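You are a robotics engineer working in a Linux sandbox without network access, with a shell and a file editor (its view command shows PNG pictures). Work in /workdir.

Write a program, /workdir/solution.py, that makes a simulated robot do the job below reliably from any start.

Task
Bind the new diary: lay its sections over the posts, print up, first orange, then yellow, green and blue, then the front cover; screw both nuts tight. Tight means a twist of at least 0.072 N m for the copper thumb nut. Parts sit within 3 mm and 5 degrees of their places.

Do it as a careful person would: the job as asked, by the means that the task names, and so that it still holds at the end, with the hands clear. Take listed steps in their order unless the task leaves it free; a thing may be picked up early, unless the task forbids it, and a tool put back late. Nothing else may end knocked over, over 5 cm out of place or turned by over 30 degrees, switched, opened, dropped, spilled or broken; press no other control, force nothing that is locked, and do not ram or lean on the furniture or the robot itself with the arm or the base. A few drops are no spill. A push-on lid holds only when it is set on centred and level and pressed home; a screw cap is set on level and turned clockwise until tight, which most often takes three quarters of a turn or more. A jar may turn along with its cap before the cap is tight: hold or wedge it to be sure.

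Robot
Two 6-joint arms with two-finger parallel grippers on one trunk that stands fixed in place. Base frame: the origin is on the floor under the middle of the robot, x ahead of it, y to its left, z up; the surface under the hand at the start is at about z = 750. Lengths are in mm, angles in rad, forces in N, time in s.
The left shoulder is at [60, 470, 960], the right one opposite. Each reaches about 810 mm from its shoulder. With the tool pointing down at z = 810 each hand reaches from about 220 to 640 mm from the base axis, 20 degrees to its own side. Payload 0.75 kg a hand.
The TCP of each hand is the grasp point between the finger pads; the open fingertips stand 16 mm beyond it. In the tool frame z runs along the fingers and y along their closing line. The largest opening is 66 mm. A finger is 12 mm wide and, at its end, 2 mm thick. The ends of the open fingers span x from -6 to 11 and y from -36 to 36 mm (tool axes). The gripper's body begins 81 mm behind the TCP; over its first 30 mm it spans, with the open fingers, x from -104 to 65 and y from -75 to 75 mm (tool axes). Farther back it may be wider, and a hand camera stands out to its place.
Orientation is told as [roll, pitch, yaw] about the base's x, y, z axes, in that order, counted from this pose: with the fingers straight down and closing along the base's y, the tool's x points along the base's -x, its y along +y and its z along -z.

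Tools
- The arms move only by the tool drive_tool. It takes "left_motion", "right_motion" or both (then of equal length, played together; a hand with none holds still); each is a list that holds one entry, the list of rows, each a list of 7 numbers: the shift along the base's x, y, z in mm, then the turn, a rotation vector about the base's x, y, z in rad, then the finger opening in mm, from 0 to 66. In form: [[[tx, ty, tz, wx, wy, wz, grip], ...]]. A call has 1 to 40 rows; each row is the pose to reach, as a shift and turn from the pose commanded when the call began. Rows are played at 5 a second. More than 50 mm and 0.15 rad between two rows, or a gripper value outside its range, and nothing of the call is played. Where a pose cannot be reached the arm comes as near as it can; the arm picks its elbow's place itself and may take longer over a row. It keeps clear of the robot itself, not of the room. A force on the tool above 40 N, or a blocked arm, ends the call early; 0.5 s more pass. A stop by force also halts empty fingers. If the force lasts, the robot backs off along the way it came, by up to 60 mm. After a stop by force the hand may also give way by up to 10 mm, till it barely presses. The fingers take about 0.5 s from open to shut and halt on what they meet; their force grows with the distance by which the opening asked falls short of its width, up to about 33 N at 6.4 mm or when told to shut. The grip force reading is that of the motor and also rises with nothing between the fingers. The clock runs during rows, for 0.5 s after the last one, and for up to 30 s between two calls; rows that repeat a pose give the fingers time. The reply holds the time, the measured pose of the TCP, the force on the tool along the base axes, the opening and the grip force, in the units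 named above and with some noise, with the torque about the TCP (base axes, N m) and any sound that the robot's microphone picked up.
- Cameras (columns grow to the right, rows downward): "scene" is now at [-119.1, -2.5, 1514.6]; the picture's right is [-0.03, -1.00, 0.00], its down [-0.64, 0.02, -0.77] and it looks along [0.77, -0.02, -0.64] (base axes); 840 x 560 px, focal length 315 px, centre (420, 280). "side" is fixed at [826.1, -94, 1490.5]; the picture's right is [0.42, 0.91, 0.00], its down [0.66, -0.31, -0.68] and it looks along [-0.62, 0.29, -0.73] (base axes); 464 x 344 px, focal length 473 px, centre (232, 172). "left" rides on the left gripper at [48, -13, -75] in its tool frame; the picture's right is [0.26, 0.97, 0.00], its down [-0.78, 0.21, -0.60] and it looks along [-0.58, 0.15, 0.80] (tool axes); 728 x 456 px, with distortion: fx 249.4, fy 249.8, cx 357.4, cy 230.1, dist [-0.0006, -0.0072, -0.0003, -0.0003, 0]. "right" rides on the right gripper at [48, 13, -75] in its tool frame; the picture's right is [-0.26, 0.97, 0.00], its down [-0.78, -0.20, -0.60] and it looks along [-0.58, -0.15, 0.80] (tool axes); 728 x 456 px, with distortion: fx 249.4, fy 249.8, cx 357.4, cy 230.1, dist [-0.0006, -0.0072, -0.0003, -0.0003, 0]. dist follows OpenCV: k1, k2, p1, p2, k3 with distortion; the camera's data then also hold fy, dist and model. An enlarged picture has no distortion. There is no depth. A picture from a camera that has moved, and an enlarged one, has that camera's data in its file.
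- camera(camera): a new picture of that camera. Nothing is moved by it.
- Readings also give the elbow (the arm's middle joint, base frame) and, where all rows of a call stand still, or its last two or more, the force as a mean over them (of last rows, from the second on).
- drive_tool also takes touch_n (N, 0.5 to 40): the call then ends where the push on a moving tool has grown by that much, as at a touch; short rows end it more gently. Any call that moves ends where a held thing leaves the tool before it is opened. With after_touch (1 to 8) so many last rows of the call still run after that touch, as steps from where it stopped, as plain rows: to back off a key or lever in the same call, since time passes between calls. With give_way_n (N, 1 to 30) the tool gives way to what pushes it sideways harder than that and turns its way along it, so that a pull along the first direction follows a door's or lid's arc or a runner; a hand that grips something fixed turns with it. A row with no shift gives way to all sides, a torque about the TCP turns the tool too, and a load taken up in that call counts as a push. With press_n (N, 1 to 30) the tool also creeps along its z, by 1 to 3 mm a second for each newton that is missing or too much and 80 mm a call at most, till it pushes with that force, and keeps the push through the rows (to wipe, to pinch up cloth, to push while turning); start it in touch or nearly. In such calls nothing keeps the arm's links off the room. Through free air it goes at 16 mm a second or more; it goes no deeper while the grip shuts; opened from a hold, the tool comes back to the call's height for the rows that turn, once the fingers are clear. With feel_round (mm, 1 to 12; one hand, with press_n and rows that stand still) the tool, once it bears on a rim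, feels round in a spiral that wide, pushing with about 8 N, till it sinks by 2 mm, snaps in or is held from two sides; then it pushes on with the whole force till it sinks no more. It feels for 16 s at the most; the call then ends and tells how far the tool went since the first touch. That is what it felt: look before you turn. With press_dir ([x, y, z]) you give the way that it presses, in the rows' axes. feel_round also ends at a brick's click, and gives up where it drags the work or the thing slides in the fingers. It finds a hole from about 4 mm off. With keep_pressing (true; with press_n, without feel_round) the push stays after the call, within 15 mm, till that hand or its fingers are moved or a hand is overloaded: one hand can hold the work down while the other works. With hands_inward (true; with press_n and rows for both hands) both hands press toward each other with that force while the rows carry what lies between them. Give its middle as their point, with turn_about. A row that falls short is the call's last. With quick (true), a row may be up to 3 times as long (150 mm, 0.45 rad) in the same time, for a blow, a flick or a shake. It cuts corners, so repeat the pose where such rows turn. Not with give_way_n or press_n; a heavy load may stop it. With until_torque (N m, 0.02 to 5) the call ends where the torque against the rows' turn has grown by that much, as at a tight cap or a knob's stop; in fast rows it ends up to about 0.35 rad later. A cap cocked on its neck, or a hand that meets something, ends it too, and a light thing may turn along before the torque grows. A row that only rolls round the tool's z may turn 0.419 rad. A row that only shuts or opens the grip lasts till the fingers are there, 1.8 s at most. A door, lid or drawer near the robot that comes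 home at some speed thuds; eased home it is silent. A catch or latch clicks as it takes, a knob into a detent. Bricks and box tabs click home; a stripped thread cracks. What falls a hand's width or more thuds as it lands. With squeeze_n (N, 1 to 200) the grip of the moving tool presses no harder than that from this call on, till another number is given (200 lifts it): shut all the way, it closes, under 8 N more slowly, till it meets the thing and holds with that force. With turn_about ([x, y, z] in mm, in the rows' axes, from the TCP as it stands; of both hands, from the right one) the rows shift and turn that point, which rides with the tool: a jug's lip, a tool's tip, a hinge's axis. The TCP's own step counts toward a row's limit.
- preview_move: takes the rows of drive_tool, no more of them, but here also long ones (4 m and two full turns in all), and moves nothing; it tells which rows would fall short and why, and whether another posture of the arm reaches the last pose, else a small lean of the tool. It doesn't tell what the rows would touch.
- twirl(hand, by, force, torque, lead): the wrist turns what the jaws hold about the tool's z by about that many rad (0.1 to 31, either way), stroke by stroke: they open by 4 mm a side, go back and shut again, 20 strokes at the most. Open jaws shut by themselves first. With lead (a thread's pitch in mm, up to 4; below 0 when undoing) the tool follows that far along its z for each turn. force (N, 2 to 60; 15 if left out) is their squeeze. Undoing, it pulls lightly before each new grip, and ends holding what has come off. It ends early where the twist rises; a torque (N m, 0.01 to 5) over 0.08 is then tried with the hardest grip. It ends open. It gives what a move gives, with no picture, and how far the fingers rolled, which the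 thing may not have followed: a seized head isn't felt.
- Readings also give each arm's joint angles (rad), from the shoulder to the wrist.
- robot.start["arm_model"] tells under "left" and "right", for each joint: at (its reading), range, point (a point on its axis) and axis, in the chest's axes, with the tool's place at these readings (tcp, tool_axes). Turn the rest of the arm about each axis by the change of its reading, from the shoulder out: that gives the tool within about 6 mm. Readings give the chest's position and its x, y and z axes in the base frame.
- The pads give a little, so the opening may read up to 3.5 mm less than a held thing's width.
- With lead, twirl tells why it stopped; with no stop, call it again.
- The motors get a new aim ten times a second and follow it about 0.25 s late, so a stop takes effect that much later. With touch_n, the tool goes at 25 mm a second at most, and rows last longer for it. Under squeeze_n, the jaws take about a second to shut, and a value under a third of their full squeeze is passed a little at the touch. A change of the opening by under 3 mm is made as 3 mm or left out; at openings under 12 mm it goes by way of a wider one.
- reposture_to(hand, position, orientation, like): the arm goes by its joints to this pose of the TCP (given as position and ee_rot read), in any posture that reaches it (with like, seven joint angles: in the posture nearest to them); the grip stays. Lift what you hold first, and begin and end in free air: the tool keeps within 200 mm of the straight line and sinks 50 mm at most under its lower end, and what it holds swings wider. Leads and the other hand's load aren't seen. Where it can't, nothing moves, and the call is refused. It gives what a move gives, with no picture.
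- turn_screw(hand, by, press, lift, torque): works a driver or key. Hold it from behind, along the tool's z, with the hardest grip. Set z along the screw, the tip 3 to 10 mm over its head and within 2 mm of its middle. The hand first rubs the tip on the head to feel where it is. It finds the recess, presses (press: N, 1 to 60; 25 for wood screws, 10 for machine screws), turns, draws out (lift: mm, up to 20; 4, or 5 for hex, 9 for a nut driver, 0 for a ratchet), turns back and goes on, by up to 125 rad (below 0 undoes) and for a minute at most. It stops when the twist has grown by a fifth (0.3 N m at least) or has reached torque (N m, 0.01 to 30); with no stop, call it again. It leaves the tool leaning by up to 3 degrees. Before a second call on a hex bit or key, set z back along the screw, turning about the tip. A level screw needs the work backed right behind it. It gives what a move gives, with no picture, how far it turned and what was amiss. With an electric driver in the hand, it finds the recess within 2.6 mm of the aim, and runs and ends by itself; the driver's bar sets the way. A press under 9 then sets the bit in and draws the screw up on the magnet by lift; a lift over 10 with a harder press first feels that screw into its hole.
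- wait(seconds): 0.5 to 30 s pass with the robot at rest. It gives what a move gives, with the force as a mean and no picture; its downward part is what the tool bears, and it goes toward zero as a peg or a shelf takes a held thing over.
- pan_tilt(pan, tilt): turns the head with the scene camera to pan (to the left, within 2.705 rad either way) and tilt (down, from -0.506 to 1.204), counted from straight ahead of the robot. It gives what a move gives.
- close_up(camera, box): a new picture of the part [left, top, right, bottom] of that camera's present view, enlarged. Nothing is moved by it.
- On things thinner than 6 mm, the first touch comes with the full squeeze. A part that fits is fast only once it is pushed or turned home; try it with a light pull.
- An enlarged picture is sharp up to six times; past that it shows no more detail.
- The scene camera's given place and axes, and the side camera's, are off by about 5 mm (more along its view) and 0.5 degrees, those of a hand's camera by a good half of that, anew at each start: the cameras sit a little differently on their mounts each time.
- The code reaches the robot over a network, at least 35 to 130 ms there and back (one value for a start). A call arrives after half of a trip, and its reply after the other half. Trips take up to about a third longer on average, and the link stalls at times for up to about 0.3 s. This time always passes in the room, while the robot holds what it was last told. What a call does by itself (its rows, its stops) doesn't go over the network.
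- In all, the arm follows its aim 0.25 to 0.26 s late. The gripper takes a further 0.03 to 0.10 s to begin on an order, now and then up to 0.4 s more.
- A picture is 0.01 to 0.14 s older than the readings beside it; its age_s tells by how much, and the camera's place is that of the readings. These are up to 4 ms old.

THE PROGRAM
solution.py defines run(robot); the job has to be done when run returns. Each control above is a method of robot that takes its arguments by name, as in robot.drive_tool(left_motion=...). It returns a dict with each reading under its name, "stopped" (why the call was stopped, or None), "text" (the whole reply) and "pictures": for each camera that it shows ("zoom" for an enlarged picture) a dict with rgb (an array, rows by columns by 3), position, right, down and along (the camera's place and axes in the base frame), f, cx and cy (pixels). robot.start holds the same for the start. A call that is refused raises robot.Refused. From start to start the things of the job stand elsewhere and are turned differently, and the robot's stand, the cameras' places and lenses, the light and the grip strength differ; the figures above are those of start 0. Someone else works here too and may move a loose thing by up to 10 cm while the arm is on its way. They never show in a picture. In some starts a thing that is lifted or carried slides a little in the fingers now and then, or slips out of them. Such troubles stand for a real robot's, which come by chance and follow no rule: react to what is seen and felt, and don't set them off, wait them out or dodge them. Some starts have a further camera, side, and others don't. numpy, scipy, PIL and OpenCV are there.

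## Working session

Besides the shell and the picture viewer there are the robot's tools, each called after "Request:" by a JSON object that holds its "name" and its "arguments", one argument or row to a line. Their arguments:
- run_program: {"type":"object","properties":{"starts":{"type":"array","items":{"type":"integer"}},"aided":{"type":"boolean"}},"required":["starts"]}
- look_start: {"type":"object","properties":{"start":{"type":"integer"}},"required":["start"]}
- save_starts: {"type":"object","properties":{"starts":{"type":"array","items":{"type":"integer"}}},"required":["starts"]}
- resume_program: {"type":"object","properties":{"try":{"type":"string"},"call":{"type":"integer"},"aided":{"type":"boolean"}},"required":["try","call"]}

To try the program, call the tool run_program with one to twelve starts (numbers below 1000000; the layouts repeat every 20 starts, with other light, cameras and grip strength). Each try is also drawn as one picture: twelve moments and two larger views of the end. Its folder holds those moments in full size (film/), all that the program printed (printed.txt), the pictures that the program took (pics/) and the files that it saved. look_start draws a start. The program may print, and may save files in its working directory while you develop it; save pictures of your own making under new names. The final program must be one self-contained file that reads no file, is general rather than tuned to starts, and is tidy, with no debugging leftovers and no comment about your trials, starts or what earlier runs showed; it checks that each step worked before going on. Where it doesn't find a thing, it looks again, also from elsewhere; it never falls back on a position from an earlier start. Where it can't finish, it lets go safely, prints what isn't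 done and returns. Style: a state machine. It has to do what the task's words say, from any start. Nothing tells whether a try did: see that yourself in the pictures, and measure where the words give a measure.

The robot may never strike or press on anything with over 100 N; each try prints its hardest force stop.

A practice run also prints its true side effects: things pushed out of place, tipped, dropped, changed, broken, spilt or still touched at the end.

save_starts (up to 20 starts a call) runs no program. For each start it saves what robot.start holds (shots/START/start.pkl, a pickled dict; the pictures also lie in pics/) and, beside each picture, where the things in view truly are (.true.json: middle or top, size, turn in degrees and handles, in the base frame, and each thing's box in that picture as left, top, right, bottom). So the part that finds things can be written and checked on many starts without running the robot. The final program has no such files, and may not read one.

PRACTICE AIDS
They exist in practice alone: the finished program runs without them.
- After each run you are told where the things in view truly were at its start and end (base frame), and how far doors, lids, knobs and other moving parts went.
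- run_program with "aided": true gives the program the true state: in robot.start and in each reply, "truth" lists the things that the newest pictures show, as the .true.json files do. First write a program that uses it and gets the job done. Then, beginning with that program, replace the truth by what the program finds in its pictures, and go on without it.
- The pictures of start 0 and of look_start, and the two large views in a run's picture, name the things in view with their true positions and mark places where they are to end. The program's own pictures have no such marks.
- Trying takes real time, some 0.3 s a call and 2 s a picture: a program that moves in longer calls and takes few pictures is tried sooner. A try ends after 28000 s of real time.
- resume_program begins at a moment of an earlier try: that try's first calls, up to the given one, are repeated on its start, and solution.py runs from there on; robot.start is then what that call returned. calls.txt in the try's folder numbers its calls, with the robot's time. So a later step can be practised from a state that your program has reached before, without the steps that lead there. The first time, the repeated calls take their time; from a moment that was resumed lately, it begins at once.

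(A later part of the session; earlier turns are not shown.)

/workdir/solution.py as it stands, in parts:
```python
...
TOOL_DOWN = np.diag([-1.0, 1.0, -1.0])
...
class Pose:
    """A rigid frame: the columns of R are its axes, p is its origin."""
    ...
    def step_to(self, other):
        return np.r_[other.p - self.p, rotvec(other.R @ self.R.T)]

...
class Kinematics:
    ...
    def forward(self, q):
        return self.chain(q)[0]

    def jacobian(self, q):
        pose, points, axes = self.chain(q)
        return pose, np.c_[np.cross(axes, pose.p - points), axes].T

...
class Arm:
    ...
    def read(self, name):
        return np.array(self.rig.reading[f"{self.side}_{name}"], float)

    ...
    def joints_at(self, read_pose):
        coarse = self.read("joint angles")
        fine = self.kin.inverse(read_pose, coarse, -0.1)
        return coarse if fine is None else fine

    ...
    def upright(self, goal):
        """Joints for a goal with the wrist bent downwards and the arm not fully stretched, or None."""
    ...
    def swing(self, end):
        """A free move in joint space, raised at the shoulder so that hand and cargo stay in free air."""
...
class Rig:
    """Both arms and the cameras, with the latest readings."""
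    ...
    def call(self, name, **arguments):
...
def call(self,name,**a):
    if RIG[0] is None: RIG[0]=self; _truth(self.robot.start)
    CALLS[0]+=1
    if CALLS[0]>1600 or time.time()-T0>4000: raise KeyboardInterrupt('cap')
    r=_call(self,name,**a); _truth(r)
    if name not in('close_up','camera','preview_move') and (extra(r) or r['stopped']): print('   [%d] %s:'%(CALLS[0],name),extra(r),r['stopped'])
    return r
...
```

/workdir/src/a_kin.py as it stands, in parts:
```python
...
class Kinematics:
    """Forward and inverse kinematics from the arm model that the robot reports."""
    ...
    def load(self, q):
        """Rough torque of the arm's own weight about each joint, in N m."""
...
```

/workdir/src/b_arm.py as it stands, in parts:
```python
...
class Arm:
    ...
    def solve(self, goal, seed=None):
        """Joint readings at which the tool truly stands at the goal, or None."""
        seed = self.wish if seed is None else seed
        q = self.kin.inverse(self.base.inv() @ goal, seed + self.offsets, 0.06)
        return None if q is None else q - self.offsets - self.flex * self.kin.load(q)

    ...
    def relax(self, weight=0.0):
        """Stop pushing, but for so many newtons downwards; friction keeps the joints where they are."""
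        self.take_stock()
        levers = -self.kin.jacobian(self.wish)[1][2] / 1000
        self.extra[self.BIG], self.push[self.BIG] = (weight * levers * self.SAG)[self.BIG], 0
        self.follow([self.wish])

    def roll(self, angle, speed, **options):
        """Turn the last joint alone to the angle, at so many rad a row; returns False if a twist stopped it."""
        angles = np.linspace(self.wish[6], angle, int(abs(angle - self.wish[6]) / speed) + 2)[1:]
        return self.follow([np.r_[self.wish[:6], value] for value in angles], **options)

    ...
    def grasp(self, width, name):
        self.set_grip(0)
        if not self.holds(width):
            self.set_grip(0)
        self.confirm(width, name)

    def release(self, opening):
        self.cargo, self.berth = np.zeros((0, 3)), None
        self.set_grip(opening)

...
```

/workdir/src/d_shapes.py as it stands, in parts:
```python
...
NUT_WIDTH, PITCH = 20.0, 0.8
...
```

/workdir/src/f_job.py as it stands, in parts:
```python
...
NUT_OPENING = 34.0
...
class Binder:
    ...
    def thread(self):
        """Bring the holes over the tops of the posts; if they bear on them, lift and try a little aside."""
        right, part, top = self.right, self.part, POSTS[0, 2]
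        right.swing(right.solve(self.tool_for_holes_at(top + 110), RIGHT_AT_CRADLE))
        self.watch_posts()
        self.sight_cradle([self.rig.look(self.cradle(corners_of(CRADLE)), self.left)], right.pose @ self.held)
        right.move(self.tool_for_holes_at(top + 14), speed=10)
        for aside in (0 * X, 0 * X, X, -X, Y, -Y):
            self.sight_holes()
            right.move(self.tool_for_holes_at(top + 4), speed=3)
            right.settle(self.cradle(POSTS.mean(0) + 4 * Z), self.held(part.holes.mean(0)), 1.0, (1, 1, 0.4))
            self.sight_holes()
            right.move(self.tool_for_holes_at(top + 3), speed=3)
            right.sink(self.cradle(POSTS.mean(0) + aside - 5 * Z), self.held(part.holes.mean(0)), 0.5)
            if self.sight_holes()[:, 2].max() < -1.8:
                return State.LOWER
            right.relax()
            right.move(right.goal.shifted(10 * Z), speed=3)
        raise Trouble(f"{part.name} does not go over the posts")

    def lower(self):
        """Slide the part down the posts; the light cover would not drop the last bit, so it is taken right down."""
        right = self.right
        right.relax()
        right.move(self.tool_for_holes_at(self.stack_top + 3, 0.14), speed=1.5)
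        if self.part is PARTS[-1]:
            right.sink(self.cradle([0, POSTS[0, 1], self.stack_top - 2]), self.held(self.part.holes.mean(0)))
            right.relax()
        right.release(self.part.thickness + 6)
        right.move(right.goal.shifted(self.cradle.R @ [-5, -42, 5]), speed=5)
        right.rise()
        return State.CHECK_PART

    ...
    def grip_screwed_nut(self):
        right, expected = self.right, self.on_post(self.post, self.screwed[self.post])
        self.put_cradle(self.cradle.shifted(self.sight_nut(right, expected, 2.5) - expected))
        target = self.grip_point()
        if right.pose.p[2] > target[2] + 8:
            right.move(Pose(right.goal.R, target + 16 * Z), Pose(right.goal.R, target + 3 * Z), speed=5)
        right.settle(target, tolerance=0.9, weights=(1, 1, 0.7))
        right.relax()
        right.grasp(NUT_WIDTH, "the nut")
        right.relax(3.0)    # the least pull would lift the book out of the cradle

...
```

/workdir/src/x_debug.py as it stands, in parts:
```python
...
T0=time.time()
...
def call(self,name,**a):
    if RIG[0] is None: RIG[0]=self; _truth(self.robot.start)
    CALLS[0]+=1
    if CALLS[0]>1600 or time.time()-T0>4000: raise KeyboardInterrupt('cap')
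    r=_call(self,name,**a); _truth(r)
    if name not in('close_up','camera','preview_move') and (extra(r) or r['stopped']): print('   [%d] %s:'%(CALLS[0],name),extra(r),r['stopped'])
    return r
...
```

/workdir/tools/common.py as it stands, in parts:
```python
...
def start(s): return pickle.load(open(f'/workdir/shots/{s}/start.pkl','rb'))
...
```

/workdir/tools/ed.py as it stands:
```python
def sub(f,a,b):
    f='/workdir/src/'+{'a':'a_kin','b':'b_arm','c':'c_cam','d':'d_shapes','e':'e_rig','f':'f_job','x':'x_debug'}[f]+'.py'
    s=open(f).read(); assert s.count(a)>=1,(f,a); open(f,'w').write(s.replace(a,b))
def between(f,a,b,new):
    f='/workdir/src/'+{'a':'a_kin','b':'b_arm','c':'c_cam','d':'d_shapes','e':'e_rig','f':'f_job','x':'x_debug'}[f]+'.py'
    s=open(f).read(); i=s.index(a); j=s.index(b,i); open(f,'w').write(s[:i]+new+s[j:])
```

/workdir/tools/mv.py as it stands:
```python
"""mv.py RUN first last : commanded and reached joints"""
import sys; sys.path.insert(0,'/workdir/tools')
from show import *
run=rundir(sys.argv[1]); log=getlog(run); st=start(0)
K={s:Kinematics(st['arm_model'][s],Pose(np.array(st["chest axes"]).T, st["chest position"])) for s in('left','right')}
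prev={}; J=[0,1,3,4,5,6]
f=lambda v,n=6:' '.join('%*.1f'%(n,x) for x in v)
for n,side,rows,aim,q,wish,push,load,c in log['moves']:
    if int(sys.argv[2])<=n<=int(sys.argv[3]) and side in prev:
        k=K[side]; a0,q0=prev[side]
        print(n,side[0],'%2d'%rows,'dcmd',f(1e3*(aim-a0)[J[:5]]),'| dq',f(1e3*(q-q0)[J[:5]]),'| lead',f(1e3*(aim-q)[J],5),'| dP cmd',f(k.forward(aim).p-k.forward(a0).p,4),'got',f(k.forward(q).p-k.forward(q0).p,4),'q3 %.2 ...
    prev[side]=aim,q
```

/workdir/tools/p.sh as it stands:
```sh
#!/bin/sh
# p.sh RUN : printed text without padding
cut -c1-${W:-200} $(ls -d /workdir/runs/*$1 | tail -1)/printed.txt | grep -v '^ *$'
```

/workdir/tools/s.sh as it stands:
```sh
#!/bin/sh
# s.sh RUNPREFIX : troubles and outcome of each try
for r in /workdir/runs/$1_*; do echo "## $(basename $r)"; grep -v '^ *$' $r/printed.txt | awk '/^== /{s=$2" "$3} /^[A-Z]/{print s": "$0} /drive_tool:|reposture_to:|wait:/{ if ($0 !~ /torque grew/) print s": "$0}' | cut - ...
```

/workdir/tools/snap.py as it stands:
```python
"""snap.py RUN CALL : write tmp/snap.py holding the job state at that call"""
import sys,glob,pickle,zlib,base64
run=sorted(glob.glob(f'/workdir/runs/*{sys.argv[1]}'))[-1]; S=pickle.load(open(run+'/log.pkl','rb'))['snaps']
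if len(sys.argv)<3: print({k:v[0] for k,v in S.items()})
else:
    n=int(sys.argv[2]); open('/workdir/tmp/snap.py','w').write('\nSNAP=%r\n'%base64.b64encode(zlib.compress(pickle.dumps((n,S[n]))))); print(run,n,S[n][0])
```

```bash
cd /workdir; tools/s.sh 040; tools/p.sh 040_start56 | grep -E 'stroke|settle|twist_after|^==' | cut -c1-90 | awk '{printf "%s%s", $0, (NR%2?" |":"\n")}'; grep -h sight_nut runs/040*/printed.txt runs/039_start61/printed.txt runs/035*/printed.txt | awk '{print $4,$5}' | sort | head -12 | tr '\n' ';'
```

```text
## 040_start56
[873] finish: The diary is bound; the nuts bear 0.16 and 0.14 N m.
== [452] run_down t=928 |   [453] stroke True q6 2.35 0.09 gap 19.0 [ 496.7 -100.5  845.6]
   [457] settle right [-0.48  1.28 -0.52] calls 2 Fz -0.5 |   [470] settle right [ 1.02 -0.07  1.21] calls 10 Fz -0.4
   [474] stroke True q6 2.35 0.09 gap 18.7 [499.  -95.1 851.2] |   [479] settle right [ 0.22 -0.88  1.4 ] calls 3 Fz -1.8
   [483] settle right [-0.11 -0.37  0.65] calls 1 Fz -0.3 |   [487] stroke True q6 2.35 0.08 gap 18.7 [498.4 -97.9 845.9]
   [490] settle right [1.9  0.72 0.06] calls 1 Fz 0.9 |   [493] settle right [ 0.43  0.43 -0.33] calls 0 Fz -0.3
   [497] stroke True q6 2.35 0.11 gap 18.7 [498.7 -96.9 845.3] |   [500] settle right [-0.89  0.01 -0.78] calls 1 Fz -2.5
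   [504] settle right [ 0.3   0.47 -0.15] calls 1 Fz 1.6 |   [508] stroke True q6 2.35 0.09 gap 18.7 [499.3 -95.3 846.7]
   [511] settle right [-0.6  -0.64  1.34] calls 1 Fz -2.1 |   [516] settle right [0.11 0.75 0.26] calls 2 Fz 0.1
   [520] stroke True q6 2.36 0.07 gap 18.7 [500.  -93.8 845.6] |   [525] settle right [ 0.73  0.93 -0.23] calls 3 Fz 2.2
   [530] settle right [0.59 0.36 0.21] calls 2 Fz 1.8 |   [534] stroke True q6 2.36 0.1 gap 18.7 [500.7 -91.4 846.3]
   [538] settle right [0.48 0.54 0.39] calls 2 Fz -3.4 |   [543] settle right [ 0.69 -0.08 -0.7 ] calls 2 Fz -1.0
   [547] stroke True q6 2.35 0.17 gap 18.5 [503.2 -87.3 850. ] |   [554] settle right [ 0.38  0.31 -0.98] calls 5 Fz -2.0
   [562] settle right [0.54 0.14 0.59] calls 5 Fz 0.3 |   [566] stroke False q6 -2.05 -0.23 gap 18.7 [504.6 -88.2 846.1]
   [568] settle right [ 2.13 -0.45  0.86] calls 0 Fz 0.0 |== [570] tighten t=1178
   [574] twist_after 0.25 0.083 q6 -2.11 gap 33.6 |   [585] settle right [ 0.1  -1.07  0.47] calls 10 Fz -1.2
   [592] twist_after 0.16 0.25 q6 -1.95 gap 18.5 |== [595] choose t=1210
== [595] find_nut t=1210 |== [598] pick_nut t=1218
== [619] pass_nut t=1254 |== [636] pick_nut t=1286
== [656] set_nut t=1326 |   [664] settle right [ 0.72  0.83 -0.61] calls 4 Fz 0.3
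   [675] settle right [ 0.91 -0.75  0.58] calls 2 Fz -0.6 |== [691] run_down t=1378
   [692] stroke True q6 2.35 0.13 gap 18.7 [424.9 -91.6 845.4] |   [695] settle right [ 0.65 -0.29  0.27] calls 1 Fz -2.4
   [705] settle right [-0.98 -0.29 -1.23] calls 7 Fz 2.5 |   [709] stroke True q6 2.35 0.09 gap 18.5 [423.7 -92.4 844.4]
   [712] settle right [ 1.45 -0.01 -0.21] calls 1 Fz -2.0 |   [718] settle right [-0.76 -0.34 -0.04] calls 3 Fz -1.1
   [722] stroke True q6 2.35 0.15 gap 18.7 [422.4 -93.9 845.9] |   [728] settle right [ 0.74  0.85 -0.43] calls 4 Fz -0.8
   [734] settle right [-0.22 -0.64  0.37] calls 3 Fz -0.7 |   [738] stroke True q6 2.36 0.1 gap 18.7 [422.1 -93.2 846. ]
   [740] settle right [-0.03 -2.73 -0.08] calls 0 Fz -1.1 |   [744] settle right [ 0.07 -0.55  0.55] calls 1 Fz 1.3
   [748] stroke True q6 2.35 0.13 gap 18.7 [421.2 -94.3 846. ] |   [750] settle right [ 0.88 -2.24 -0.06] calls 0 Fz -0.8
   [759] settle right [-0.37 -0.    0.17] calls 6 Fz -3.6 |   [763] stroke True q6 2.35 0.13 gap 18.7 [420.8 -94.3 844.1]
   [766] settle right [ 0.42 -1.02 -1.08] calls 1 Fz -3.8 |   [775] settle right [-0.11  0.1   0.36] calls 6 Fz -3.0
   [779] stroke True q6 2.36 0.09 gap 18.7 [420.7 -93.4 845.4] |   [781] settle right [ 1.29 -0.31  0.64] calls 0 Fz -1.1
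   [786] settle right [ 0.    0.11 -0.45] calls 2 Fz -1.4 |   [790] stroke True q6 2.35 0.18 gap 18.7 [420.4 -94.4 844.5]
   [792] settle right [ 1.21 -0.9  -1.03] calls 0 Fz -0.9 |   [797] settle right [-0.09  0.51  0.5 ] calls 2 Fz -0.2
   [801] stroke False q6 -2.18 -0.29 gap 18.7 [419.9 -92.3 845.4] |   [803] settle right [0.32 0.41 0.2 ] calls 0 Fz -1.0
== [805] tighten t=1620 |   [809] twist_after 0.25 0.103 q6 -2.12 gap 33.6
   [812] settle right [ 0.09  0.69 -0.47] calls 2 Fz -2.5 |   [819] twist_after 0.16 0.265 q6 -1.96 gap 18.7
== [822] choose t=1641 |== [822] slide_cradle t=1641
   [827] settle right [-0.78 -1.13 -0.91] calls 0 Fz 3.3 |== [836] choose t=1678
== [836] return_to_nut t=1678 |== [839] tighten t=1691
   [843] twist_after 0.25 0.102 q6 -2.11 gap 33.6 |   [847] settle right [-0.52  0.03 -0.17] calls 2 Fz -1.5
   [854] twist_after 0.16 0.237 q6 -1.95 gap 18.7 |== [857] choose t=1714
== [857] slide_cradle t=1714 |   [864] settle right [-1.45 -0.06  0.08] calls 3 Fz -4.1
== [873] choose t=1754 |== [873] finish t=1754
q0.40 n17;q0.40 n17;q0.41 n18;q0.43 n18;q0.44 n19;q0.44 n20;q0.44 n20;q0.44 n20;q0.44 n20;q0.45 n20;q0.46 n20;q0.46 n21;
```

```bash
cd /workdir; tail -c 3000 runs/040_start56/printed.txt | grep memory; python3 tools/mv.py 040_start56 469 477 | cut -c1-190;  python3 tools/mv.py 040_start56 529 550 | cut -c1-190
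```

```text
   memory 179 cpu 14 real 1770
469 r  1 dcmd    0.6   35.8    3.7    0.0    0.0 | dq   -0.2   11.0    5.3   -2.4   -0.1 | lead  -3.8 -16.8   3.1   0.4  -4.2   0.2 | dP cmd -3.5 -2.6 -21.6 got -1.5 -2.1 -7.8 q3 0.77
470 r  1 dcmd    3.3  -19.7   -9.5   -0.0    0.0 | dq    0.1   -1.0  -10.4    0.1    4.3 | lead  -0.5 -35.5   3.9   0.2  -8.5   0.4 | dP cmd  2.0  4.2 14.1 got  1.3  1.2  3.6 q3 0.76
471 r  1 dcmd    0.5    9.3  -13.1    0.0   -0.0 | dq   -0.3   -0.4  -12.1    0.9    3.3 | lead   0.3 -25.8   2.9  -0.6 -11.8   1.0 | dP cmd  1.4  1.6 -1.4 got  1.7  1.5  3.8 q3 0.75
472 r  3 dcmd   -0.0    0.0   -0.0    0.0    0.0 | dq   -2.2    1.7   -3.0   -0.7    0.6 | lead   2.5 -27.6   5.9   0.0 -12.4  -0.8 | dP cmd  0.0  0.0  0.0 got  1.2 -0.8 -0.1 q3 0.75
473 r  1 dcmd   -2.5    6.6  -12.7    0.0   -0.1 | dq   -0.1    3.0   -6.2    0.7    5.3 | lead   0.1 -24.0  -0.5  -0.7 -17.8  -0.4 | dP cmd  2.6  0.4  0.0 got  0.0  0.1  0.1 q3 0.74
474 r 34 dcmd    0.0   -0.0    0.0   -1.6   -0.0 | dq    7.1   -0.2    2.4   -2.3  -16.8 | lead  -7.0 -23.8  -2.9  -0.0  -0.9  10.2 | dP cmd  0.2 -0.4  0.0 got -0.2  4.5 -0.6 q3 0.74
475 r  1 dcmd    7.0   -2.6   -6.3   -0.0   -0.1 | dq    0.2    2.7  -11.5   -0.6   12.8 | lead  -0.2 -29.0   2.3   0.6 -13.8   1.4 | dP cmd -1.3  4.2  3.4 got -0.1 -0.1  1.9 q3 0.73
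476 r  3 dcmd    0.0   -0.0    0.0   -0.0   -0.0 | dq    0.0   -0.1   -0.1    0.7   -0.5 | lead  -0.2 -28.9   2.4  -0.1 -13.4   1.5 | dP cmd -0.0 -0.0 -0.0 got  0.0  0.2  0.1 q3 0.73
477 r  1 dcmd   -3.0  -12.2   16.8    0.0    0.1 | dq   -0.2   -0.8   11.9    0.7   -9.0 | lead  -3.0 -40.3   7.2  -0.8  -4.3   1.3 | dP cmd -0.9 -3.1  2.0 got -0.7 -0.6 -3.1 q3 0.74
529 r  1 dcmd    1.7  -17.8   10.5    0.0   -0.0 | dq    0.1   -5.8    5.5    0.6    3.3 | lead   1.5 -44.7   6.6  -0.8  -7.6  -1.3 | dP cmd -1.1  0.3  7.2 got -1.1 -0.7  1.7 q3 0.73
530 r  1 dcmd    0.8   35.3  -15.1   -0.0    0.1 | dq   -0.6    3.7   -2.5    2.1   -4.9 | lead   2.9 -13.1  -6.0  -2.9  -2.7   2.5 | dP cmd -0.4  0.3 -15.9 got  0.8  0.8 -1.4 q3 0.72
531 r  1 dcmd   -2.9  -13.4   -3.2    0.0   -0.0 | dq    0.9    5.4  -15.2   -2.1    6.3 | lead  -0.9 -31.9   6.0  -0.8  -9.0   0.6 | dP cmd  2.7  0.1  8.7 got  1.2  1.2  1.4 q3 0.71
532 r  3 dcmd   -0.0    0.0   -0.0    0.0    0.0 | dq   -1.6   -2.8    5.4   -0.0   -2.7 | lead   0.7 -29.1   0.6  -0.8  -6.3   1.1 | dP cmd  0.0  0.0  0.0 got  0.3 -1.0  0.0 q3 0.71
533 r  1 dcmd   -0.7    8.0   -7.3   -0.0   -0.0 | dq    0.0    0.8   -2.0    0.0    1.1 | lead  -0.0 -22.0  -4.8  -0.8  -7.5   1.2 | dP cmd  0.9  0.2 -2.4 got  0.1  0.1  0.1 q3 0.71
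534 r 34 dcmd   -0.0   -0.0   -0.0   -1.6   -0.0 | dq    2.8    7.4  -11.9   -1.7    7.6 | lead  -2.8 -29.3   7.1  -0.8 -15.1   8.3 | dP cmd  0.2 -0.4  0.0 got -0.5  1.1 -0.7 q3 0.70
535 r  1 dcmd    2.8    2.7  -16.3   -0.0    0.0 | dq    0.8   -0.1    0.4   -2.1   -0.6 | lead  -0.8 -26.4  -9.5   1.3 -14.5   2.3 | dP cmd  1.5  3.5  3.4 got  0.0  0.1  0.0 q3 0.70
536 r  3 dcmd    0.0    0.0   -0.0    0.0    0.0 | dq   -0.1   -0.9   -4.3    1.4   -6.1 | lead  -0.7 -25.5  -5.2  -0.1  -8.4   2.5 | dP cmd  0.0  0.0  0.0 got  1.6  1.7  1.8 q3 0.70
537 r  1 dcmd   -1.4  -20.6   21.2   -0.0   -0.0 | dq   -0.4   -6.4   16.1    2.1   -3.4 | lead  -1.8 -39.7  -0.2  -2.2  -5.1   2.8 | dP cmd -1.5 -2.4  5.5 got -1.9 -1.4 -1.1 q3 0.71
538 r  1 dcmd   -2.9   -3.2   10.4    0.0    0.0 | dq   -1.1   -2.0    7.7    0.0    1.5 | lead  -3.7 -40.8   2.5  -2.2  -6.5   1.7 | dP cmd -0.4 -2.6 -1.3 got -1.0 -1.7 -1.1 q3 0.72
539 r  1 dcmd    3.7   14.3  -11.7    0.0    0.0 | dq    0.2   -3.0    4.2   -2.9  -11.1 | lead  -0.2 -23.5 -13.3   0.7   4.7   3.0 | dP cmd -0.4  2.5 -4.8 got  1.5  0.7  0.5 q3 0.72
540 r 12 dcmd    0.0    0.0   -0.0    1.6    0.0 | dq    0.1    3.5  -17.0    2.5   12.9 | lead  -0.2 -27.1   3.6  -0.1  -8.2 -14.0 | dP cmd -0.2  0.4 -0.0 got  0.4  1.2  3.0 q3 0.71
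542 r  1 dcmd    1.9   19.2    9.5    0.0   -0.0 | dq   -0.4    2.9   15.8   -0.1   -5.2 | lead   2.1 -10.8  -2.7  -0.0  -3.1  -1.1 | dP cmd -3.9 -1.9 -14.0 got -2.1 -2.2 -6.4 q3 0.72
543 r  1 dcmd    3.3   -5.8  -17.2   -0.0    0.0 | dq    0.4    5.3  -14.6    0.1    5.1 | lead   5.0 -21.9  -5.2  -0.1  -8.1  -0.2 | dP cmd  2.2  4.5  8.6 got  1.2  1.4  1.3 q3 0.71
544 r  1 dcmd   -5.0   -4.7   -4.0    0.0    0.0 | dq    0.1   -0.4  -18.3    0.2    6.0 | lead  -0.1 -26.2   9.1  -0.2 -14.1   1.3 | dP cmd  2.9 -1.3  3.9 got  2.3  2.1  5.7 q3 0.69
545 r  3 dcmd   -0.0   -0.0    0.0    0.0   -0.0 | dq   -0.9   -2.6    5.6   -5.7   -3.1 | lead   0.9 -23.5   3.5   5.5 -11.0   1.3 | dP cmd -0.0 -0.0 -0.0 got  0.8 -1.5 -0.1 q3 0.70
546 r  1 dcmd   -0.9    2.4  -10.2   -0.0   -0.1 | dq   -0.5    5.6  -11.6    2.1    9.5 | lead   0.5 -26.8   4.9   3.3 -20.6   2.4 | dP cmd  1.9  1.0  1.8 got -0.0  0.2  0.2 q3 0.68
547 r 34 dcmd   -0.0   -0.0   -0.0   -1.7   -0.0 | dq    4.8    1.9   -3.4    1.2   -8.3 | lead  -4.3 -28.7   8.2   0.4 -12.4  12.7 | dP cmd  0.2 -0.4  0.0 got -0.3  3.6 -0.1 q3 0.68
548 r  1 dcmd    4.3    2.0  -17.5    0.0   -0.1 | dq   -0.0    1.9   -4.7    1.3    1.9 | lead   0.0 -28.6  -4.5  -0.8 -14.3   2.9 | dP cmd  1.1  4.4  4.2 got  0.2  0.5  0.3 q3 0.68
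549 r  3 dcmd   -0.0    0.0   -0.0    0.0    0.0 | dq    0.1    2.8   -7.9   -2.9    1.0 | lead  -0.1 -31.3   3.4   2.0 -15.3   1.7 | dP cmd  0.0  0.0  0.0 got  1.3  0.5  0.8 q3 0.67
550 r  1 dcmd   -1.1  -19.0   19.4   -0.0   -0.0 | dq   -0.2   -2.0   11.5    0.7   -7.4 | lead  -1.0 -48.3  11.3   1.3  -7.9   1.6 | dP cmd -1.4 -2.1  5.2 got -0.7 -0.6 -2.3 q3 0.68
```

```bash
cd /workdir; ls runs/040_start56 | head; sed -n 470,473p runs/040_start56/calls.txt | cut -c1-400; ls tmp/n*.py | tail -5; python3 tools/snap.py 040_start56; python3 - <<'E'
import pickle
st=pickle.load(open('/workdir/shots/0/start.pkl','rb')); print(st['arm_model']['right'])
E
```

```text
calls.txt
film
film.png
log.pkl
pics
printed.txt
solution.py
470 961.4 s drive_tool
471 962.8 s drive_tool
472 964.2 s drive_tool
473 965.6 s drive_tool
tmp/n5.py
tmp/n6.py
tmp/n7.py
tmp/n8.py
tmp/n9.py
{452: 'run_down', 570: 'tighten', 595: 'find_nut', 598: 'pick_nut', 619: 'pass_nut', 636: 'pick_nut', 656: 'set_nut', 691: 'run_down', 805: 'tighten', 822: 'slide_cradle', 836: 'return_to_nut', 839: 'tighten', 857: 'slide_cradle', 873: 'finish'}
{'at': [0.95051, 0.49515, 0.0, 1.0547, 0.0014, 1.61635, 0.9437], 'range': [[-3.05433, 3.05433], [-1.81514, 1.22173], [0.0, 0.0], [0.03491, 3.10669], [-3.05433, 3.05433], [-1.8326, 2.19911], [-3.05433, 3.05433]], 'point': [[60.0, -470.0, -48.1], [60.0, -470.0, 0.0], [60.0, -470.0, 0.0], [173.3, -311.4, 235.7], [289.5, -148.7, 239.9], [347.7, -67.3, 242.0], [346.0, -69.3, 137.3]], 'axis': [[0.0, 0.0, 1.0], [-0.8137, 0.5813, 0.0], [0.0, 0.0, 0.0], [-0.8137, 0.5813, 0.0], [0.5812, 0.8135, 0.021], [-0.8137, 0.5813, 0.0014], [-0.0154, -0.0192, -0.9997]], 'slides': [False, False, False, False, False, False, False], 'tcp': [344.6, -71.2, 42.3], 'tool_axes': [[-0.9999, -0.0058, 0.0148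], [-0.0061, 0.9998, -0.0191], [-0.0146, -0.0192, -0.9997]]}
```

```bash
cd /workdir && cp solution.py tmp/sol_dev.py && cat > tmp/n20.py <<'E'

def run(robot):
    import pickle
    rig=Rig(robot); a=rig.right; out=[]
    rng=np.random.default_rng(1)
    q0=a.upright(Pose(TOOL_DOWN,[60+565*np.cos(0.1),-470+565*np.sin(0.1),860]))
    a.swing(q0); base=a.joints_at(a.aim)
    cur=base.copy()
    for i in range(110):
        d=np.zeros(7); d[[0,1,3]]=rng.uniform(-1,1,3)*[0.006,0.022,0.012]
        new=cur if i%5==4 else base+d
        pose=a.kin.forward(new); shares=[(0.3,0.6,0.85,1.0),(0.3,0.6,0.85,1.0,1.0,1.0)][i>=55]
        rig.call('drive_tool',right_motion=[[[*map(float,s*a.aim.step_to(pose)),66.] for s in shares]]); a.aim=pose; cur=new
        out.append((new,a.joints,a.read('joint angles'),a.read('wrist_force'),a.read('torque'),a.kin.jacobian(a.joints)[1],a.kin.load(a.joints),rig.reading['text']))
    pickle.dump(out,open('o.pkl','wb'))
E
cat tools/mk.sh; tools/mk.sh tmp/n20.py
```

```text
#!/bin/sh
cd /workdir; cat src/a_kin.py src/b_arm.py src/c_cam.py src/d_shapes.py src/e_rig.py "$@" > solution.py; python3 -m py_compile solution.py
```

Request:
{"name": "run_program", "arguments": {
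  "starts": [56],
  "aided": true
}}

```text
start 56: the program ran to its end; ended at 181 s after 112 calls; force stops 0; side effects: none; picture: runs/041_start56/film.png
truly, at the start (base frame, mm): orange diary section middle [475.0, 74.0, 810.0], turned -84.0 degrees; yellow diary section middle [462.0, 188.0, 810.0], turned -84.0 degrees; green diary section middle [479.0, 37.0, 810.0], turned -84.0 degrees; blue diary section middle [466.0, 150.0, 810.0], turned -84.0 degrees; front cover middle [470.0, 112.0, 812.0], turned 96.0 degrees; copper thumb nut middle [364.0, 131.0, 755.0], turned -9.0 degrees; copper thumb nut middle [501.0, -46.0, 755.0], turned -24.0 degrees; letter sorter middle [470.0, 112.0, 770.0], turned -84.0 degrees; red travel brush middle [427.0, 398.0, 811.0], turned -90.0 degrees; blue travel brush middle [483.0, 398.0, 811.0], turned -90.0 degrees; brush holder middle [455.0, 398.0, 753.0], turned -90.0 degrees; back cover middle [455.0, -147.0, 816.0], turned -90.0 degrees; binding cradle middle [455.0, -146.0, 776.0], turned -90.0 degrees; ink pad lid middle [634.0, 150.0, 765.0], turned to -0.0 degrees (shut 0.0, open 175.0); ink pad middle [635.0, 150.0, 756.0], turned -90.0 degrees; water pot lid middle [570.0, 388.0, 745.0], turned -90.0 degrees
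truly, at the end (base frame, mm): orange diary section middle [475.0, 74.0, 810.0], turned -84.0 degrees; yellow diary section middle [462.0, 188.0, 810.0], turned -84.0 degrees; green diary section middle [479.0, 37.0, 810.0], turned -84.0 degrees; blue diary section middle [466.0, 150.0, 810.0], turned -84.0 degrees; front cover middle [470.0, 112.0, 812.0], turned 96.0 degrees; copper thumb nut middle [364.0, 131.0, 755.0], turned -9.0 degrees; copper thumb nut middle [501.0, -46.0, 755.0], turned -24.0 degrees; pencil middle [605.0, -420.0, 754.0], turned -87.0 degrees; eraser middle [715.0, -425.0, 756.0], turned -42.0 degrees; heat tool middle [772.0, -320.0, 773.0], turned -90.0 degrees; sponge middle [840.0, -430.0, 766.0]; january card middle [624.0, -205.0, 750.0], turned -98.0 degrees; round brush middle [790.0, -564.0, 754.0], turned -150.0 degrees; letter sorter middle [470.0, 112.0, 770.0], turned -84.0 degrees; red travel brush middle [427.0, 398.0, 811.0], turned -90.0 degrees; blue travel brush middle [483.0, 398.0, 811.0], turned -90.0 degrees
truly, parts that move: ink pad lid turns from 0 (shut) to 175 (open) degrees: -0 at the start, -0 to -0 on the way, -0 at the end; heat tool switch slides from 0 (shut) to 10 (open) mm: 0 at the start, 0 to 0 on the way, 0 at the end
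```

```bash
cd /workdir; cp tmp/sol_dev.py solution.py; cat > tmp/r2.py <<'E'
import pickle,numpy as np
np.set_printoptions(precision=1,suppress=True,linewidth=200)
o=pickle.load(open('runs/041_start56/o.pkl','rb'))
J=[0,1,3,5]
f=lambda v,n=6,p=1:' '.join('%*.*f'%(n,p,x) for x in v)
R=[]
for i in range(1,len(o)):
    c,q,qc,F,T,Jm,L,txt=o[i]
    tau=Jm[:3].T@F/1000+Jm[3:].T@T
    R.append(np.r_[1e3*(c-o[i-1][0])[J],1e3*(q-o[i-1][1])[J],1e3*(c-q)[J],tau[J],1e3*(qc-q)[J]])
    if i<25 or 56<i<72: print(i,'dc',f(R[-1][:4]),'|dq',f(R[-1][4:8]),'|lead',f(R[-1][8:12]),'|tau',f(R[-1][12:16],6,2),'|qc-q',f(R[-1][16:]))
R=np.array(R); print(o[0][1],o[0][6])
for k in range(4):
    A=np.c_[np.ones(len(R)),R[:,12+k]]; w=np.linalg.lstsq(A,R[:,8+k],rcond=None)[0]; r=R[:,8+k]-A@w
    A2=np.c_[A,R[:,:3]]; w2=np.linalg.lstsq(A2,R[:,8+k],rcond=None)[0]
    print(J[k],w.round(2),r.std().round(2),np.round(w2,2).tolist(),(R[:,8+k]-A2@w2).std().round(2))
E
python3 tmp/r2.py
```

```text
1 dc    5.2  -28.1    6.7    0.0 |dq    0.4    0.4  -10.0    9.8 |lead    1.3  -29.4  -11.3    1.6 |tau   0.15  -0.75  -3.03  -2.70 |qc-q   -0.8    0.2   -0.3    0.4
2 dc   -1.5    4.3    3.0    0.0 |dq   -0.3    0.4    3.3   -0.7 |lead    0.1  -25.5  -11.6    2.4 |tau  -0.84  -0.43  -1.61  -1.36 |qc-q   -0.5   -1.2    1.4   -0.8
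3 dc   -9.6   15.1   -0.3    0.0 |dq   -5.8    0.5    3.4   -2.9 |lead   -3.6  -10.8  -15.3    5.3 |tau   0.01  -1.62  -1.36  -0.48 |qc-q    0.4   -1.7    4.0   -2.9
4 dc    0.0    0.0    0.0    0.0 |dq   -0.2   -0.4    1.4   -1.0 |lead   -3.5  -10.4  -16.7    6.3 |tau  -0.16  -1.29  -1.11  -0.39 |qc-q    0.5   -1.3    2.6   -1.9
5 dc    5.1  -27.3   -3.2    0.0 |dq   -0.7   -3.0   -0.8    1.4 |lead    2.3  -34.7  -19.2    4.9 |tau   0.17   0.32  -2.14  -2.35 |qc-q    1.2   -2.4    3.3   -2.3
6 dc   -3.0    5.6    8.3    0.0 |dq    0.4   -1.6    2.4   -0.6 |lead   -1.1  -27.5  -13.3    5.5 |tau   0.57  -0.83  -1.82  -1.37 |qc-q    0.8   -0.8    0.9    0.3
7 dc    0.9    9.8    5.5    0.0 |dq   -0.1   -1.4    3.6    0.7 |lead   -0.0  -16.3  -11.4    4.8 |tau  -0.14  -1.11  -1.89  -1.27 |qc-q    0.9    0.6   -1.7    1.6
8 dc    8.2   10.5  -10.5    0.0 |dq    3.7    0.8   -0.5   -2.3 |lead    4.4   -6.5  -21.4    7.0 |tau  -0.12   1.02   2.93   2.47 |qc-q   -0.8   -0.2   -1.2   -0.1
9 dc    0.0    0.0    0.0    0.0 |dq    0.2    0.6   -1.1    0.5 |lead    4.3   -7.1  -20.3    6.5 |tau   0.34   1.21   2.97   2.40 |qc-q   -1.0   -0.7   -0.2   -0.7
10 dc   -5.3  -26.8    2.0    0.0 |dq   -0.6    0.2   -5.1    2.0 |lead   -0.5  -34.1  -13.2    4.5 |tau   0.07  -0.47  -2.67  -2.47 |qc-q    1.6   -1.0   -0.0    1.3
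11 dc    3.1   21.9    7.1    0.0 |dq    0.0   -0.0    6.1    0.6 |lead    2.6  -12.2  -12.3    3.9 |tau   0.11  -0.56  -0.16   0.17 |qc-q    1.6   -0.9    0.8   -1.3
12 dc   -8.8   -3.7  -11.0    0.0 |dq   -1.7    1.9  -10.8    5.9 |lead   -4.6  -17.9  -12.5   -1.9 |tau   0.20   1.71   2.87   2.02 |qc-q   -0.7   -0.9    2.7   -2.1
13 dc    0.3    5.0    9.4    0.0 |dq   -2.4   -0.8    9.3   -2.3 |lead   -1.9  -12.1  -12.4    0.4 |tau   0.26   1.15   3.38   2.80 |qc-q    0.7   -0.1   -0.7    0.2
14 dc    0.0    0.0    0.0    0.0 |dq   -0.1    2.3   -3.7    3.5 |lead   -1.8  -14.4   -8.7   -3.1 |tau   0.23   1.46   3.44   2.72 |qc-q    0.7   -0.4    3.0   -1.2
15 dc    5.4   -5.7   -2.4    0.0 |dq    0.4    1.2   -8.7    5.5 |lead    3.1  -21.3   -2.4   -8.6 |tau   0.03   0.95   2.11   1.73 |qc-q    0.3   -0.5    0.7   -1.8
16 dc   -4.3   13.6   -1.7    0.0 |dq    0.4    6.8   -1.8   -5.1 |lead   -1.6  -14.5   -2.3   -3.5 |tau  -0.11   0.20   1.65   1.65 |qc-q   -0.1   -1.3    2.5   -1.7
17 dc    7.7  -27.6    2.9    0.0 |dq    3.4   -5.5   10.5   -5.0 |lead    2.7  -36.6   -9.9    1.5 |tau  -0.14  -0.56  -3.54  -3.28 |qc-q   -0.5    0.2    1.0    0.3
18 dc   -7.1   -4.8    1.3    0.0 |dq   -0.3   -2.8   -3.0    9.8 |lead   -4.2  -38.6   -5.7   -8.3 |tau   0.19   2.18   1.28   0.08 |qc-q   -0.1    0.0   -0.0    0.5
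19 dc    0.0    0.0    0.0    0.0 |dq   -0.1   -1.5    1.2   -1.7 |lead   -4.0  -37.1   -6.9   -6.6 |tau   0.80   1.89   1.10   0.05 |qc-q   -0.0    1.6   -2.3    2.2
20 dc    1.0   -3.3   -5.0    0.0 |dq    0.0    2.5  -11.9    5.4 |lead   -3.1  -42.9   -0.0  -12.0 |tau   0.11   2.51   1.79   0.45 |qc-q   -0.0   -0.9    4.6   -3.2
21 dc    5.4   36.5   -8.7    0.0 |dq   -0.8   -0.5    4.0  -18.8 |lead    3.1   -5.9  -12.8    6.8 |tau  -0.45  -1.04  -0.87  -0.27 |qc-q    0.8    0.6   -1.4    1.6
22 dc   -6.1   -8.6   12.6    0.0 |dq    0.8    6.0    2.7    8.6 |lead   -3.7  -20.5   -3.0   -1.8 |tau  -0.10  -1.00  -1.48  -0.93 |qc-q   -0.0   -1.4    2.9   -2.0
23 dc    9.0  -21.5   -7.7    0.0 |dq    0.7   -1.2   -7.5    3.7 |lead    4.6  -40.8   -3.2   -5.5 |tau  -0.16   2.25   1.55   0.35 |qc-q   -0.7   -0.2   -0.6    0.3
24 dc    0.0    0.0    0.0    0.0 |dq    0.2    0.2   -2.0    1.8 |lead    4.4  -41.0   -1.2   -7.3 |tau  -0.62   1.55   0.50  -0.39 |qc-q   -0.8   -0.4    1.3   -1.5
57 dc    1.9  -15.3   -9.1    0.0 |dq   -0.6    0.9   -3.6   -4.7 |lead   -1.0  -30.2  -13.7    1.8 |tau   0.24   1.98   1.31   0.29 |qc-q    1.0   -1.2    0.3    0.6
58 dc    0.3   -6.1   -8.7    0.0 |dq    0.1   -0.1  -16.5    4.6 |lead   -0.8  -36.2   -6.0   -2.8 |tau   0.03   1.01  -0.49  -1.07 |qc-q    1.0   -1.1    0.8   -1.0
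59 dc    0.0    0.0    0.0    0.0 |dq   -0.1   -2.0    2.5   -2.5 |lead   -0.6  -34.2   -8.5   -0.3 |tau  -0.56   0.20  -0.81  -0.89 |qc-q   -0.9    0.9   -1.8    1.5
60 dc    4.4   -2.7    4.6    0.0 |dq    0.2   -5.0   11.2   -6.3 |lead    3.6  -31.9  -15.1    5.9 |tau  -0.16  -0.92  -3.88  -3.47 |qc-q   -1.1   -1.1    1.0   -1.3
61 dc    1.9  -18.7    2.3    0.0 |dq    2.3  -12.3   -4.2    6.3 |lead    3.2  -38.4   -8.6   -0.4 |tau  -0.19  -0.17  -2.78  -2.73 |qc-q    0.6   -0.8    2.2   -0.6
62 dc    1.1   10.8   13.1    0.0 |dq    0.7   -0.2   18.0   -7.6 |lead    3.6  -27.3  -13.6    7.2 |tau   0.05  -1.11  -3.24  -2.66 |qc-q   -0.0   -2.6    3.2   -1.0
63 dc   -4.7   23.9   -5.2    0.0 |dq   -0.2    2.0    1.9    2.8 |lead   -0.9   -5.4  -20.7    4.4 |tau  -0.71   0.94   2.67   2.18 |qc-q    0.1   -0.6    1.3   -0.8
64 dc    0.0    0.0    0.0    0.0 |dq   -0.0    0.6   -0.8    0.2 |lead   -0.9   -6.0  -19.9    4.1 |tau  -0.19   0.79   2.35   1.92 |qc-q    0.2    0.8    0.1   -1.1
65 dc   -1.9  -19.1   -3.7    0.0 |dq   -0.1    2.7   -6.9   -1.6 |lead   -2.7  -27.8  -16.7    5.8 |tau   0.01  -0.21  -2.81  -2.73 |qc-q    0.3   -1.9    4.0   -2.4
66 dc   -3.8   -6.6    2.0    0.0 |dq   -2.1   -2.2    2.2    3.1 |lead   -4.4  -32.2  -16.9    2.7 |tau   0.21   0.51  -1.27  -1.59 |qc-q    0.3    0.3    1.8   -2.5
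67 dc    3.1   25.0    1.0    0.0 |dq   -0.2    0.9    3.8   -2.7 |lead   -1.1   -8.0  -19.6    5.4 |tau   0.33   0.35   2.13   2.04 |qc-q    0.5   -0.6    1.0    0.2
68 dc    5.7   -2.6   -0.1    0.0 |dq    0.1    3.5   -7.6    5.2 |lead    4.5  -14.1  -12.0    0.2 |tau   0.33   1.26   3.46   2.85 |qc-q    0.5   -1.1    1.7   -1.0
69 dc    0.0    0.0    0.0    0.0 |dq    0.0   -0.7    0.7   -0.9 |lead    4.5  -13.4  -12.7    1.2 |tau  -0.74   1.02   3.04   2.53 |qc-q    0.4   -0.4   -1.0   -0.0
70 dc   -9.4   10.1   -1.5    0.0 |dq   -0.1   11.3   -7.4    6.3 |lead   -4.9  -14.6   -6.7   -5.2 |tau   0.31  -0.01   0.88   0.99 |qc-q    0.5    0.3   -1.5    0.6
71 dc    8.4  -19.1    1.7    0.0 |dq   -0.3   -0.4    1.7   -4.4 |lead    3.8  -33.3   -6.7   -0.8 |tau  -0.49   0.06  -1.93  -2.11 |qc-q    0.8    0.7   -1.2    1.0
[0.1 0.9 0.  0.9 0.  1.4 0.1] [0.  8.5 0.  3.4 0.  0.1 0. ]
0 [ 0.6 -3.4] 3.04 [0.6, -1.84, 0.42, -0.01, -0.01] 2.1
1 [-25.5   0.1] 11.0 [-25.32, 0.08, 0.12, 0.48, -0.09] 8.12
3 [-9.  -0.2] 6.41 [-9.03, 0.23, -0.12, -0.1, 0.13] 6.15
5 [ 0.  -0.8] 4.57 [-0.05, -1.3, 0.07, 0.14, 0.0] 4.12
```

```bash
cd /workdir && cat > tmp/r3.py <<'E'
import pickle,numpy as np,itertools
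o=pickle.load(open('runs/041_start56/o.pkl','rb'))
C=np.array([x[0] for x in o]); Q=np.array([x[2] for x in o]); Jm=o[5][5].copy()
L=1e3*(C-Q); L-=L.mean(0)
for i in range(1,56): 
    d=1e3*(C[i]-C[i-1]); print('%d weakstep %5.1f dc1 %5.1f dc3 %5.1f l3 %5.1f l5 %5.1f'%(i,(d[3]-.5*d[1])/1.5,d[1],d[3],L[i,3],L[i,5]),end=' | ' if i%2 else '\n')
res=[]
for lam,wr,tol,it in itertools.product((10,20,30,50,80,120,200),(100,300,1000),(0.1,0.3,0.5,1,1.5,2),(1,3,30)):
    W=Jm*np.array([1,1,1,wr,wr,wr])[:,None]; P=W.T@np.linalg.solve(W@W.T+lam**2*np.eye(6),W)
    q=C[0].copy(); E=[np.zeros(7)]
    for i in range(1,len(o)):
        for s in (.15,.3,.45,.6,.72,.85,.92,1)+(1,)*(4*(i>=55)):
            t=C[i-1]+s*(C[i]-C[i-1])
            for k in range(it):
                if np.linalg.norm(Jm[:3]@(t-q))<tol: break
                q=q+P@(t-q)
        E.append(1e3*(C[i]-q))
    E=np.array(E)
    res.append((np.corrcoef(E[3:,3],L[3:,3]-L[3:,5])[0,1],lam,wr,tol,it,E[:,3].std()))
print()
for r in sorted(res)[::-1][:6]+sorted(res)[:3]: print(np.round(r,2))
E
python3 tmp/r3.py
```

```text
1 weakstep  13.8 dc1 -28.1 dc3   6.7 l3  -0.6 l5   0.2 | 2 weakstep   0.6 dc1   4.3 dc3   3.0 l3  -2.6 l5   2.2
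3 weakstep  -5.2 dc1  15.1 dc3  -0.3 l3  -8.9 l5   7.2 | 4 weakstep   0.0 dc1   0.0 dc3   0.0 l3  -8.9 l5   7.2
5 weakstep   6.9 dc1 -27.3 dc3  -3.2 l3 -12.1 l5   6.2 | 6 weakstep   3.7 dc1   5.6 dc3   8.3 l3  -3.8 l5   4.2
7 weakstep   0.4 dc1   9.8 dc3   5.5 l3   0.8 l5   2.2 | 8 weakstep -10.5 dc1  10.5 dc3 -10.5 l3  -9.8 l5   6.2
9 weakstep   0.0 dc1   0.0 dc3   0.0 l3  -9.8 l5   6.2 | 10 weakstep  10.2 dc1 -26.8 dc3   2.0 l3  -2.8 l5   2.2
11 weakstep  -2.6 dc1  21.9 dc3   7.1 l3  -2.8 l5   4.2 | 12 weakstep  -6.1 dc1  -3.7 dc3 -11.0 l3  -4.7 l5  -0.8
13 weakstep   4.6 dc1   5.0 dc3   9.4 l3  -1.3 l5  -0.8 | 14 weakstep   0.0 dc1   0.0 dc3   0.0 l3  -1.3 l5  -2.8
15 weakstep   0.3 dc1  -5.7 dc3  -2.4 l3   7.3 l5  -7.8 | 16 weakstep  -5.6 dc1  13.6 dc3  -1.7 l3   5.6 l5  -2.8
17 weakstep  11.1 dc1 -27.6 dc3   2.9 l3  -0.5 l5   0.2 | 18 weakstep   2.5 dc1  -4.8 dc3   1.3 l3   4.8 l5  -9.8
19 weakstep   0.0 dc1   0.0 dc3   0.0 l3   5.8 l5  -9.8 | 20 weakstep  -2.3 dc1  -3.3 dc3  -5.0 l3   5.7 l5  -9.8
21 weakstep -18.0 dc1  36.5 dc3  -8.7 l3  -1.0 l5   4.2 | 22 weakstep  11.2 dc1  -8.6 dc3  12.6 l3   4.6 l5  -0.8
23 weakstep   2.0 dc1 -21.5 dc3  -7.7 l3   7.8 l5  -6.8 | 24 weakstep   0.0 dc1   0.0 dc3   0.0 l3   7.8 l5  -6.8
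25 weakstep  -0.7 dc1  23.0 dc3  10.5 l3  12.3 l5  -2.8 | 26 weakstep  -7.2 dc1   9.3 dc3  -6.2 l3  12.1 l5  -9.8
27 weakstep  -5.5 dc1  -5.1 dc3 -10.8 l3  -0.7 l5   2.2 | 28 weakstep  20.2 dc1 -31.1 dc3  14.7 l3   9.0 l5  -0.8
29 weakstep   0.0 dc1   0.0 dc3   0.0 l3   7.0 l5  -0.8 | 30 weakstep  -8.6 dc1   5.1 dc3 -10.3 l3   5.7 l5  -7.8
31 weakstep  -0.8 dc1   3.7 dc3   0.6 l3   7.3 l5  -6.8 | 32 weakstep  -6.1 dc1  16.3 dc3  -1.0 l3   1.4 l5  -0.8
33 weakstep   0.5 dc1   0.9 dc3   1.2 l3   6.6 l5  -4.8 | 34 weakstep   0.0 dc1   0.0 dc3   0.0 l3   7.6 l5  -6.8
35 weakstep  -2.1 dc1  -4.8 dc3  -5.6 l3  15.9 l5  -6.8 | 36 weakstep   5.4 dc1 -13.2 dc3   1.5 l3  12.4 l5  -7.8
37 weakstep   7.9 dc1   0.6 dc3  12.2 l3  -1.5 l5   4.2 | 38 weakstep  -4.3 dc1  -5.7 dc3  -9.3 l3  -0.7 l5  -4.8
39 weakstep   0.0 dc1   0.0 dc3   0.0 l3   1.3 l5  -4.8 | 40 weakstep  -4.8 dc1  31.3 dc3   8.4 l3  -4.3 l5   6.2
41 weakstep  -0.0 dc1 -17.2 dc3  -8.6 l3   6.1 l5  -9.8 | 42 weakstep   2.3 dc1 -10.8 dc3  -2.0 l3  -3.0 l5   4.2
43 weakstep   3.1 dc1   4.8 dc3   7.0 l3   4.1 l5  -0.8 | 44 weakstep   0.0 dc1   0.0 dc3   0.0 l3   4.1 l5   0.2
45 weakstep   1.3 dc1  12.5 dc3   8.2 l3  -2.7 l5   6.2 | 46 weakstep -12.0 dc1  -4.3 dc3 -20.2 l3  -0.9 l5  -4.8
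47 weakstep   5.1 dc1 -12.7 dc3   1.3 l3  11.4 l5  -4.8 | 48 weakstep  -5.8 dc1  25.2 dc3   3.9 l3   8.3 l5  -0.8
49 weakstep   0.0 dc1   0.0 dc3   0.0 l3   8.3 l5  -0.8 | 50 weakstep   5.6 dc1 -16.9 dc3   0.0 l3   8.3 l5  -4.8
51 weakstep  11.1 dc1 -12.2 dc3  10.5 l3  14.8 l5  -6.8 | 52 weakstep -12.0 dc1  11.8 dc3 -12.0 l3  -2.2 l5  -0.8
53 weakstep  11.9 dc1  -0.1 dc3  17.8 l3  -3.4 l5   7.2 | 54 weakstep   0.0 dc1   0.0 dc3   0.0 l3  -3.4 l5   7.2
55 weakstep  -0.6 dc1   0.2 dc3  -0.8 l3  -4.2 l5   6.2 | 
[  0.24  50.   100.     0.1   30.     1.63]
[  0.24  50.   100.     0.1    3.     1.63]
[  0.23  50.   100.     0.1    1.     1.66]
[  0.23  30.   100.     0.1   30.     0.57]
[  0.23  30.   100.     0.1    3.     0.57]
[  0.23  30.   100.     0.1    1.     0.57]
[-7.0e-02  1.0e+01  1.0e+03  5.0e-01  1.0e+00  2.4e-01]
[-7.0e-02  1.0e+01  1.0e+03  5.0e-01  3.0e+00  2.4e-01]
[-7.0e-02  1.0e+01  1.0e+03  5.0e-01  3.0e+01  2.4e-01]
```

```bash
cd /workdir && cat > tmp/r4.py <<'E'
import sys; sys.path.insert(0,'/workdir/tools')
from show import *
st=start(0); k=Kinematics(st['arm_model']['right'],Pose(np.array(st["chest axes"]).T, st["chest position"]))
o=pickle.load(open('runs/041_start56/o.pkl','rb'))
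keep=[i for i in range(2,len(o)) if i%5!=4]
C=np.array([x[0] for x in o]); Q=np.array([x[2] for x in o]); L=1e3*(C-Q); L-=L.mean(0)
P=np.array([k.forward(c).p for c in C]); y=(L[:,3]-L[:,5])[keep]; y=y-y.mean()
for name,v,per in (('x',P[:,0],np.linspace(.4,6,600)),('z',P[:,2],np.linspace(.4,8,3000))):
    a=np.array([abs(np.mean(y*np.exp(2j*np.pi*v[keep]/p)))*1.41/y.std() for p in per]); print(name,per[a.argmax()].round(2),a.max().round(2))
D=1e3*np.diff(C,axis=0,prepend=C[:1]); dQ=1e3*np.diff(Q,axis=0,prepend=Q[:1]); Lp=np.roll(L,1,0)
for j in (1,3,5):
    A=np.c_[np.ones(len(C)),D[:,[0,1,3]],Lp[:,[0,1,3,5]],np.abs(D[:,1])][keep]; w=np.linalg.lstsq(A,L[keep,j],rcond=None)[0]
    print(j,w.round(2),L[keep,j].std().round(1),(L[keep,j]-A@w).std().round(1))
import matplotlib; matplotlib.use('Agg')
E
python3 tmp/r4.py 2>&1 | head
```

```text
x 0.55 0.31
z 0.52 0.35
1 [-0.54  0.11  0.78  0.05  0.19  0.73 -0.1  -0.01  0.04] 10.7 2.4
3 [ 0.63  0.02 -0.11  0.1   0.24  0.04  0.44 -0.13 -0.04] 6.4 5.2
5 [-0.77  0.03  0.06  0.11  0.   -0.07 -0.16  0.16  0.05] 4.9 4.3
Traceback (most recent call last):
  File "/workdir/tmp/r4.py", line 14, in <module>
    import matplotlib; matplotlib.use('Agg')
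    ^^^^^^^^^^^^^^^^^
ModuleNotFoundError: No module named 'matplotlib'
```

```bash
cd /workdir && PYTHONPATH=tools python3 - <<'E'
from ed import *
sub('f','''        right.relax()
        right.grasp(NUT_WIDTH, "the nut")
        right.relax(3.0)    # the least''','''        right.grasp(NUT_WIDTH, "the nut")
        right.relax(7.0)    # the least''')
sub('f','''        right = self.right
        right.relax()
        right.release(NUT_OPENING)
''','''        right = self.right
        right.release(NUT_OPENING)
''')
sub('x','time.time()-T0>4000','time.time()-T0>6000')
E
tools/mk.sh src/f_job.py src/x_debug.py; free -m
```

```text
               total        used        free      shared  buff/cache   available
Mem:            3984         296        3748          13         127        3688
Swap:              0           0           0
```

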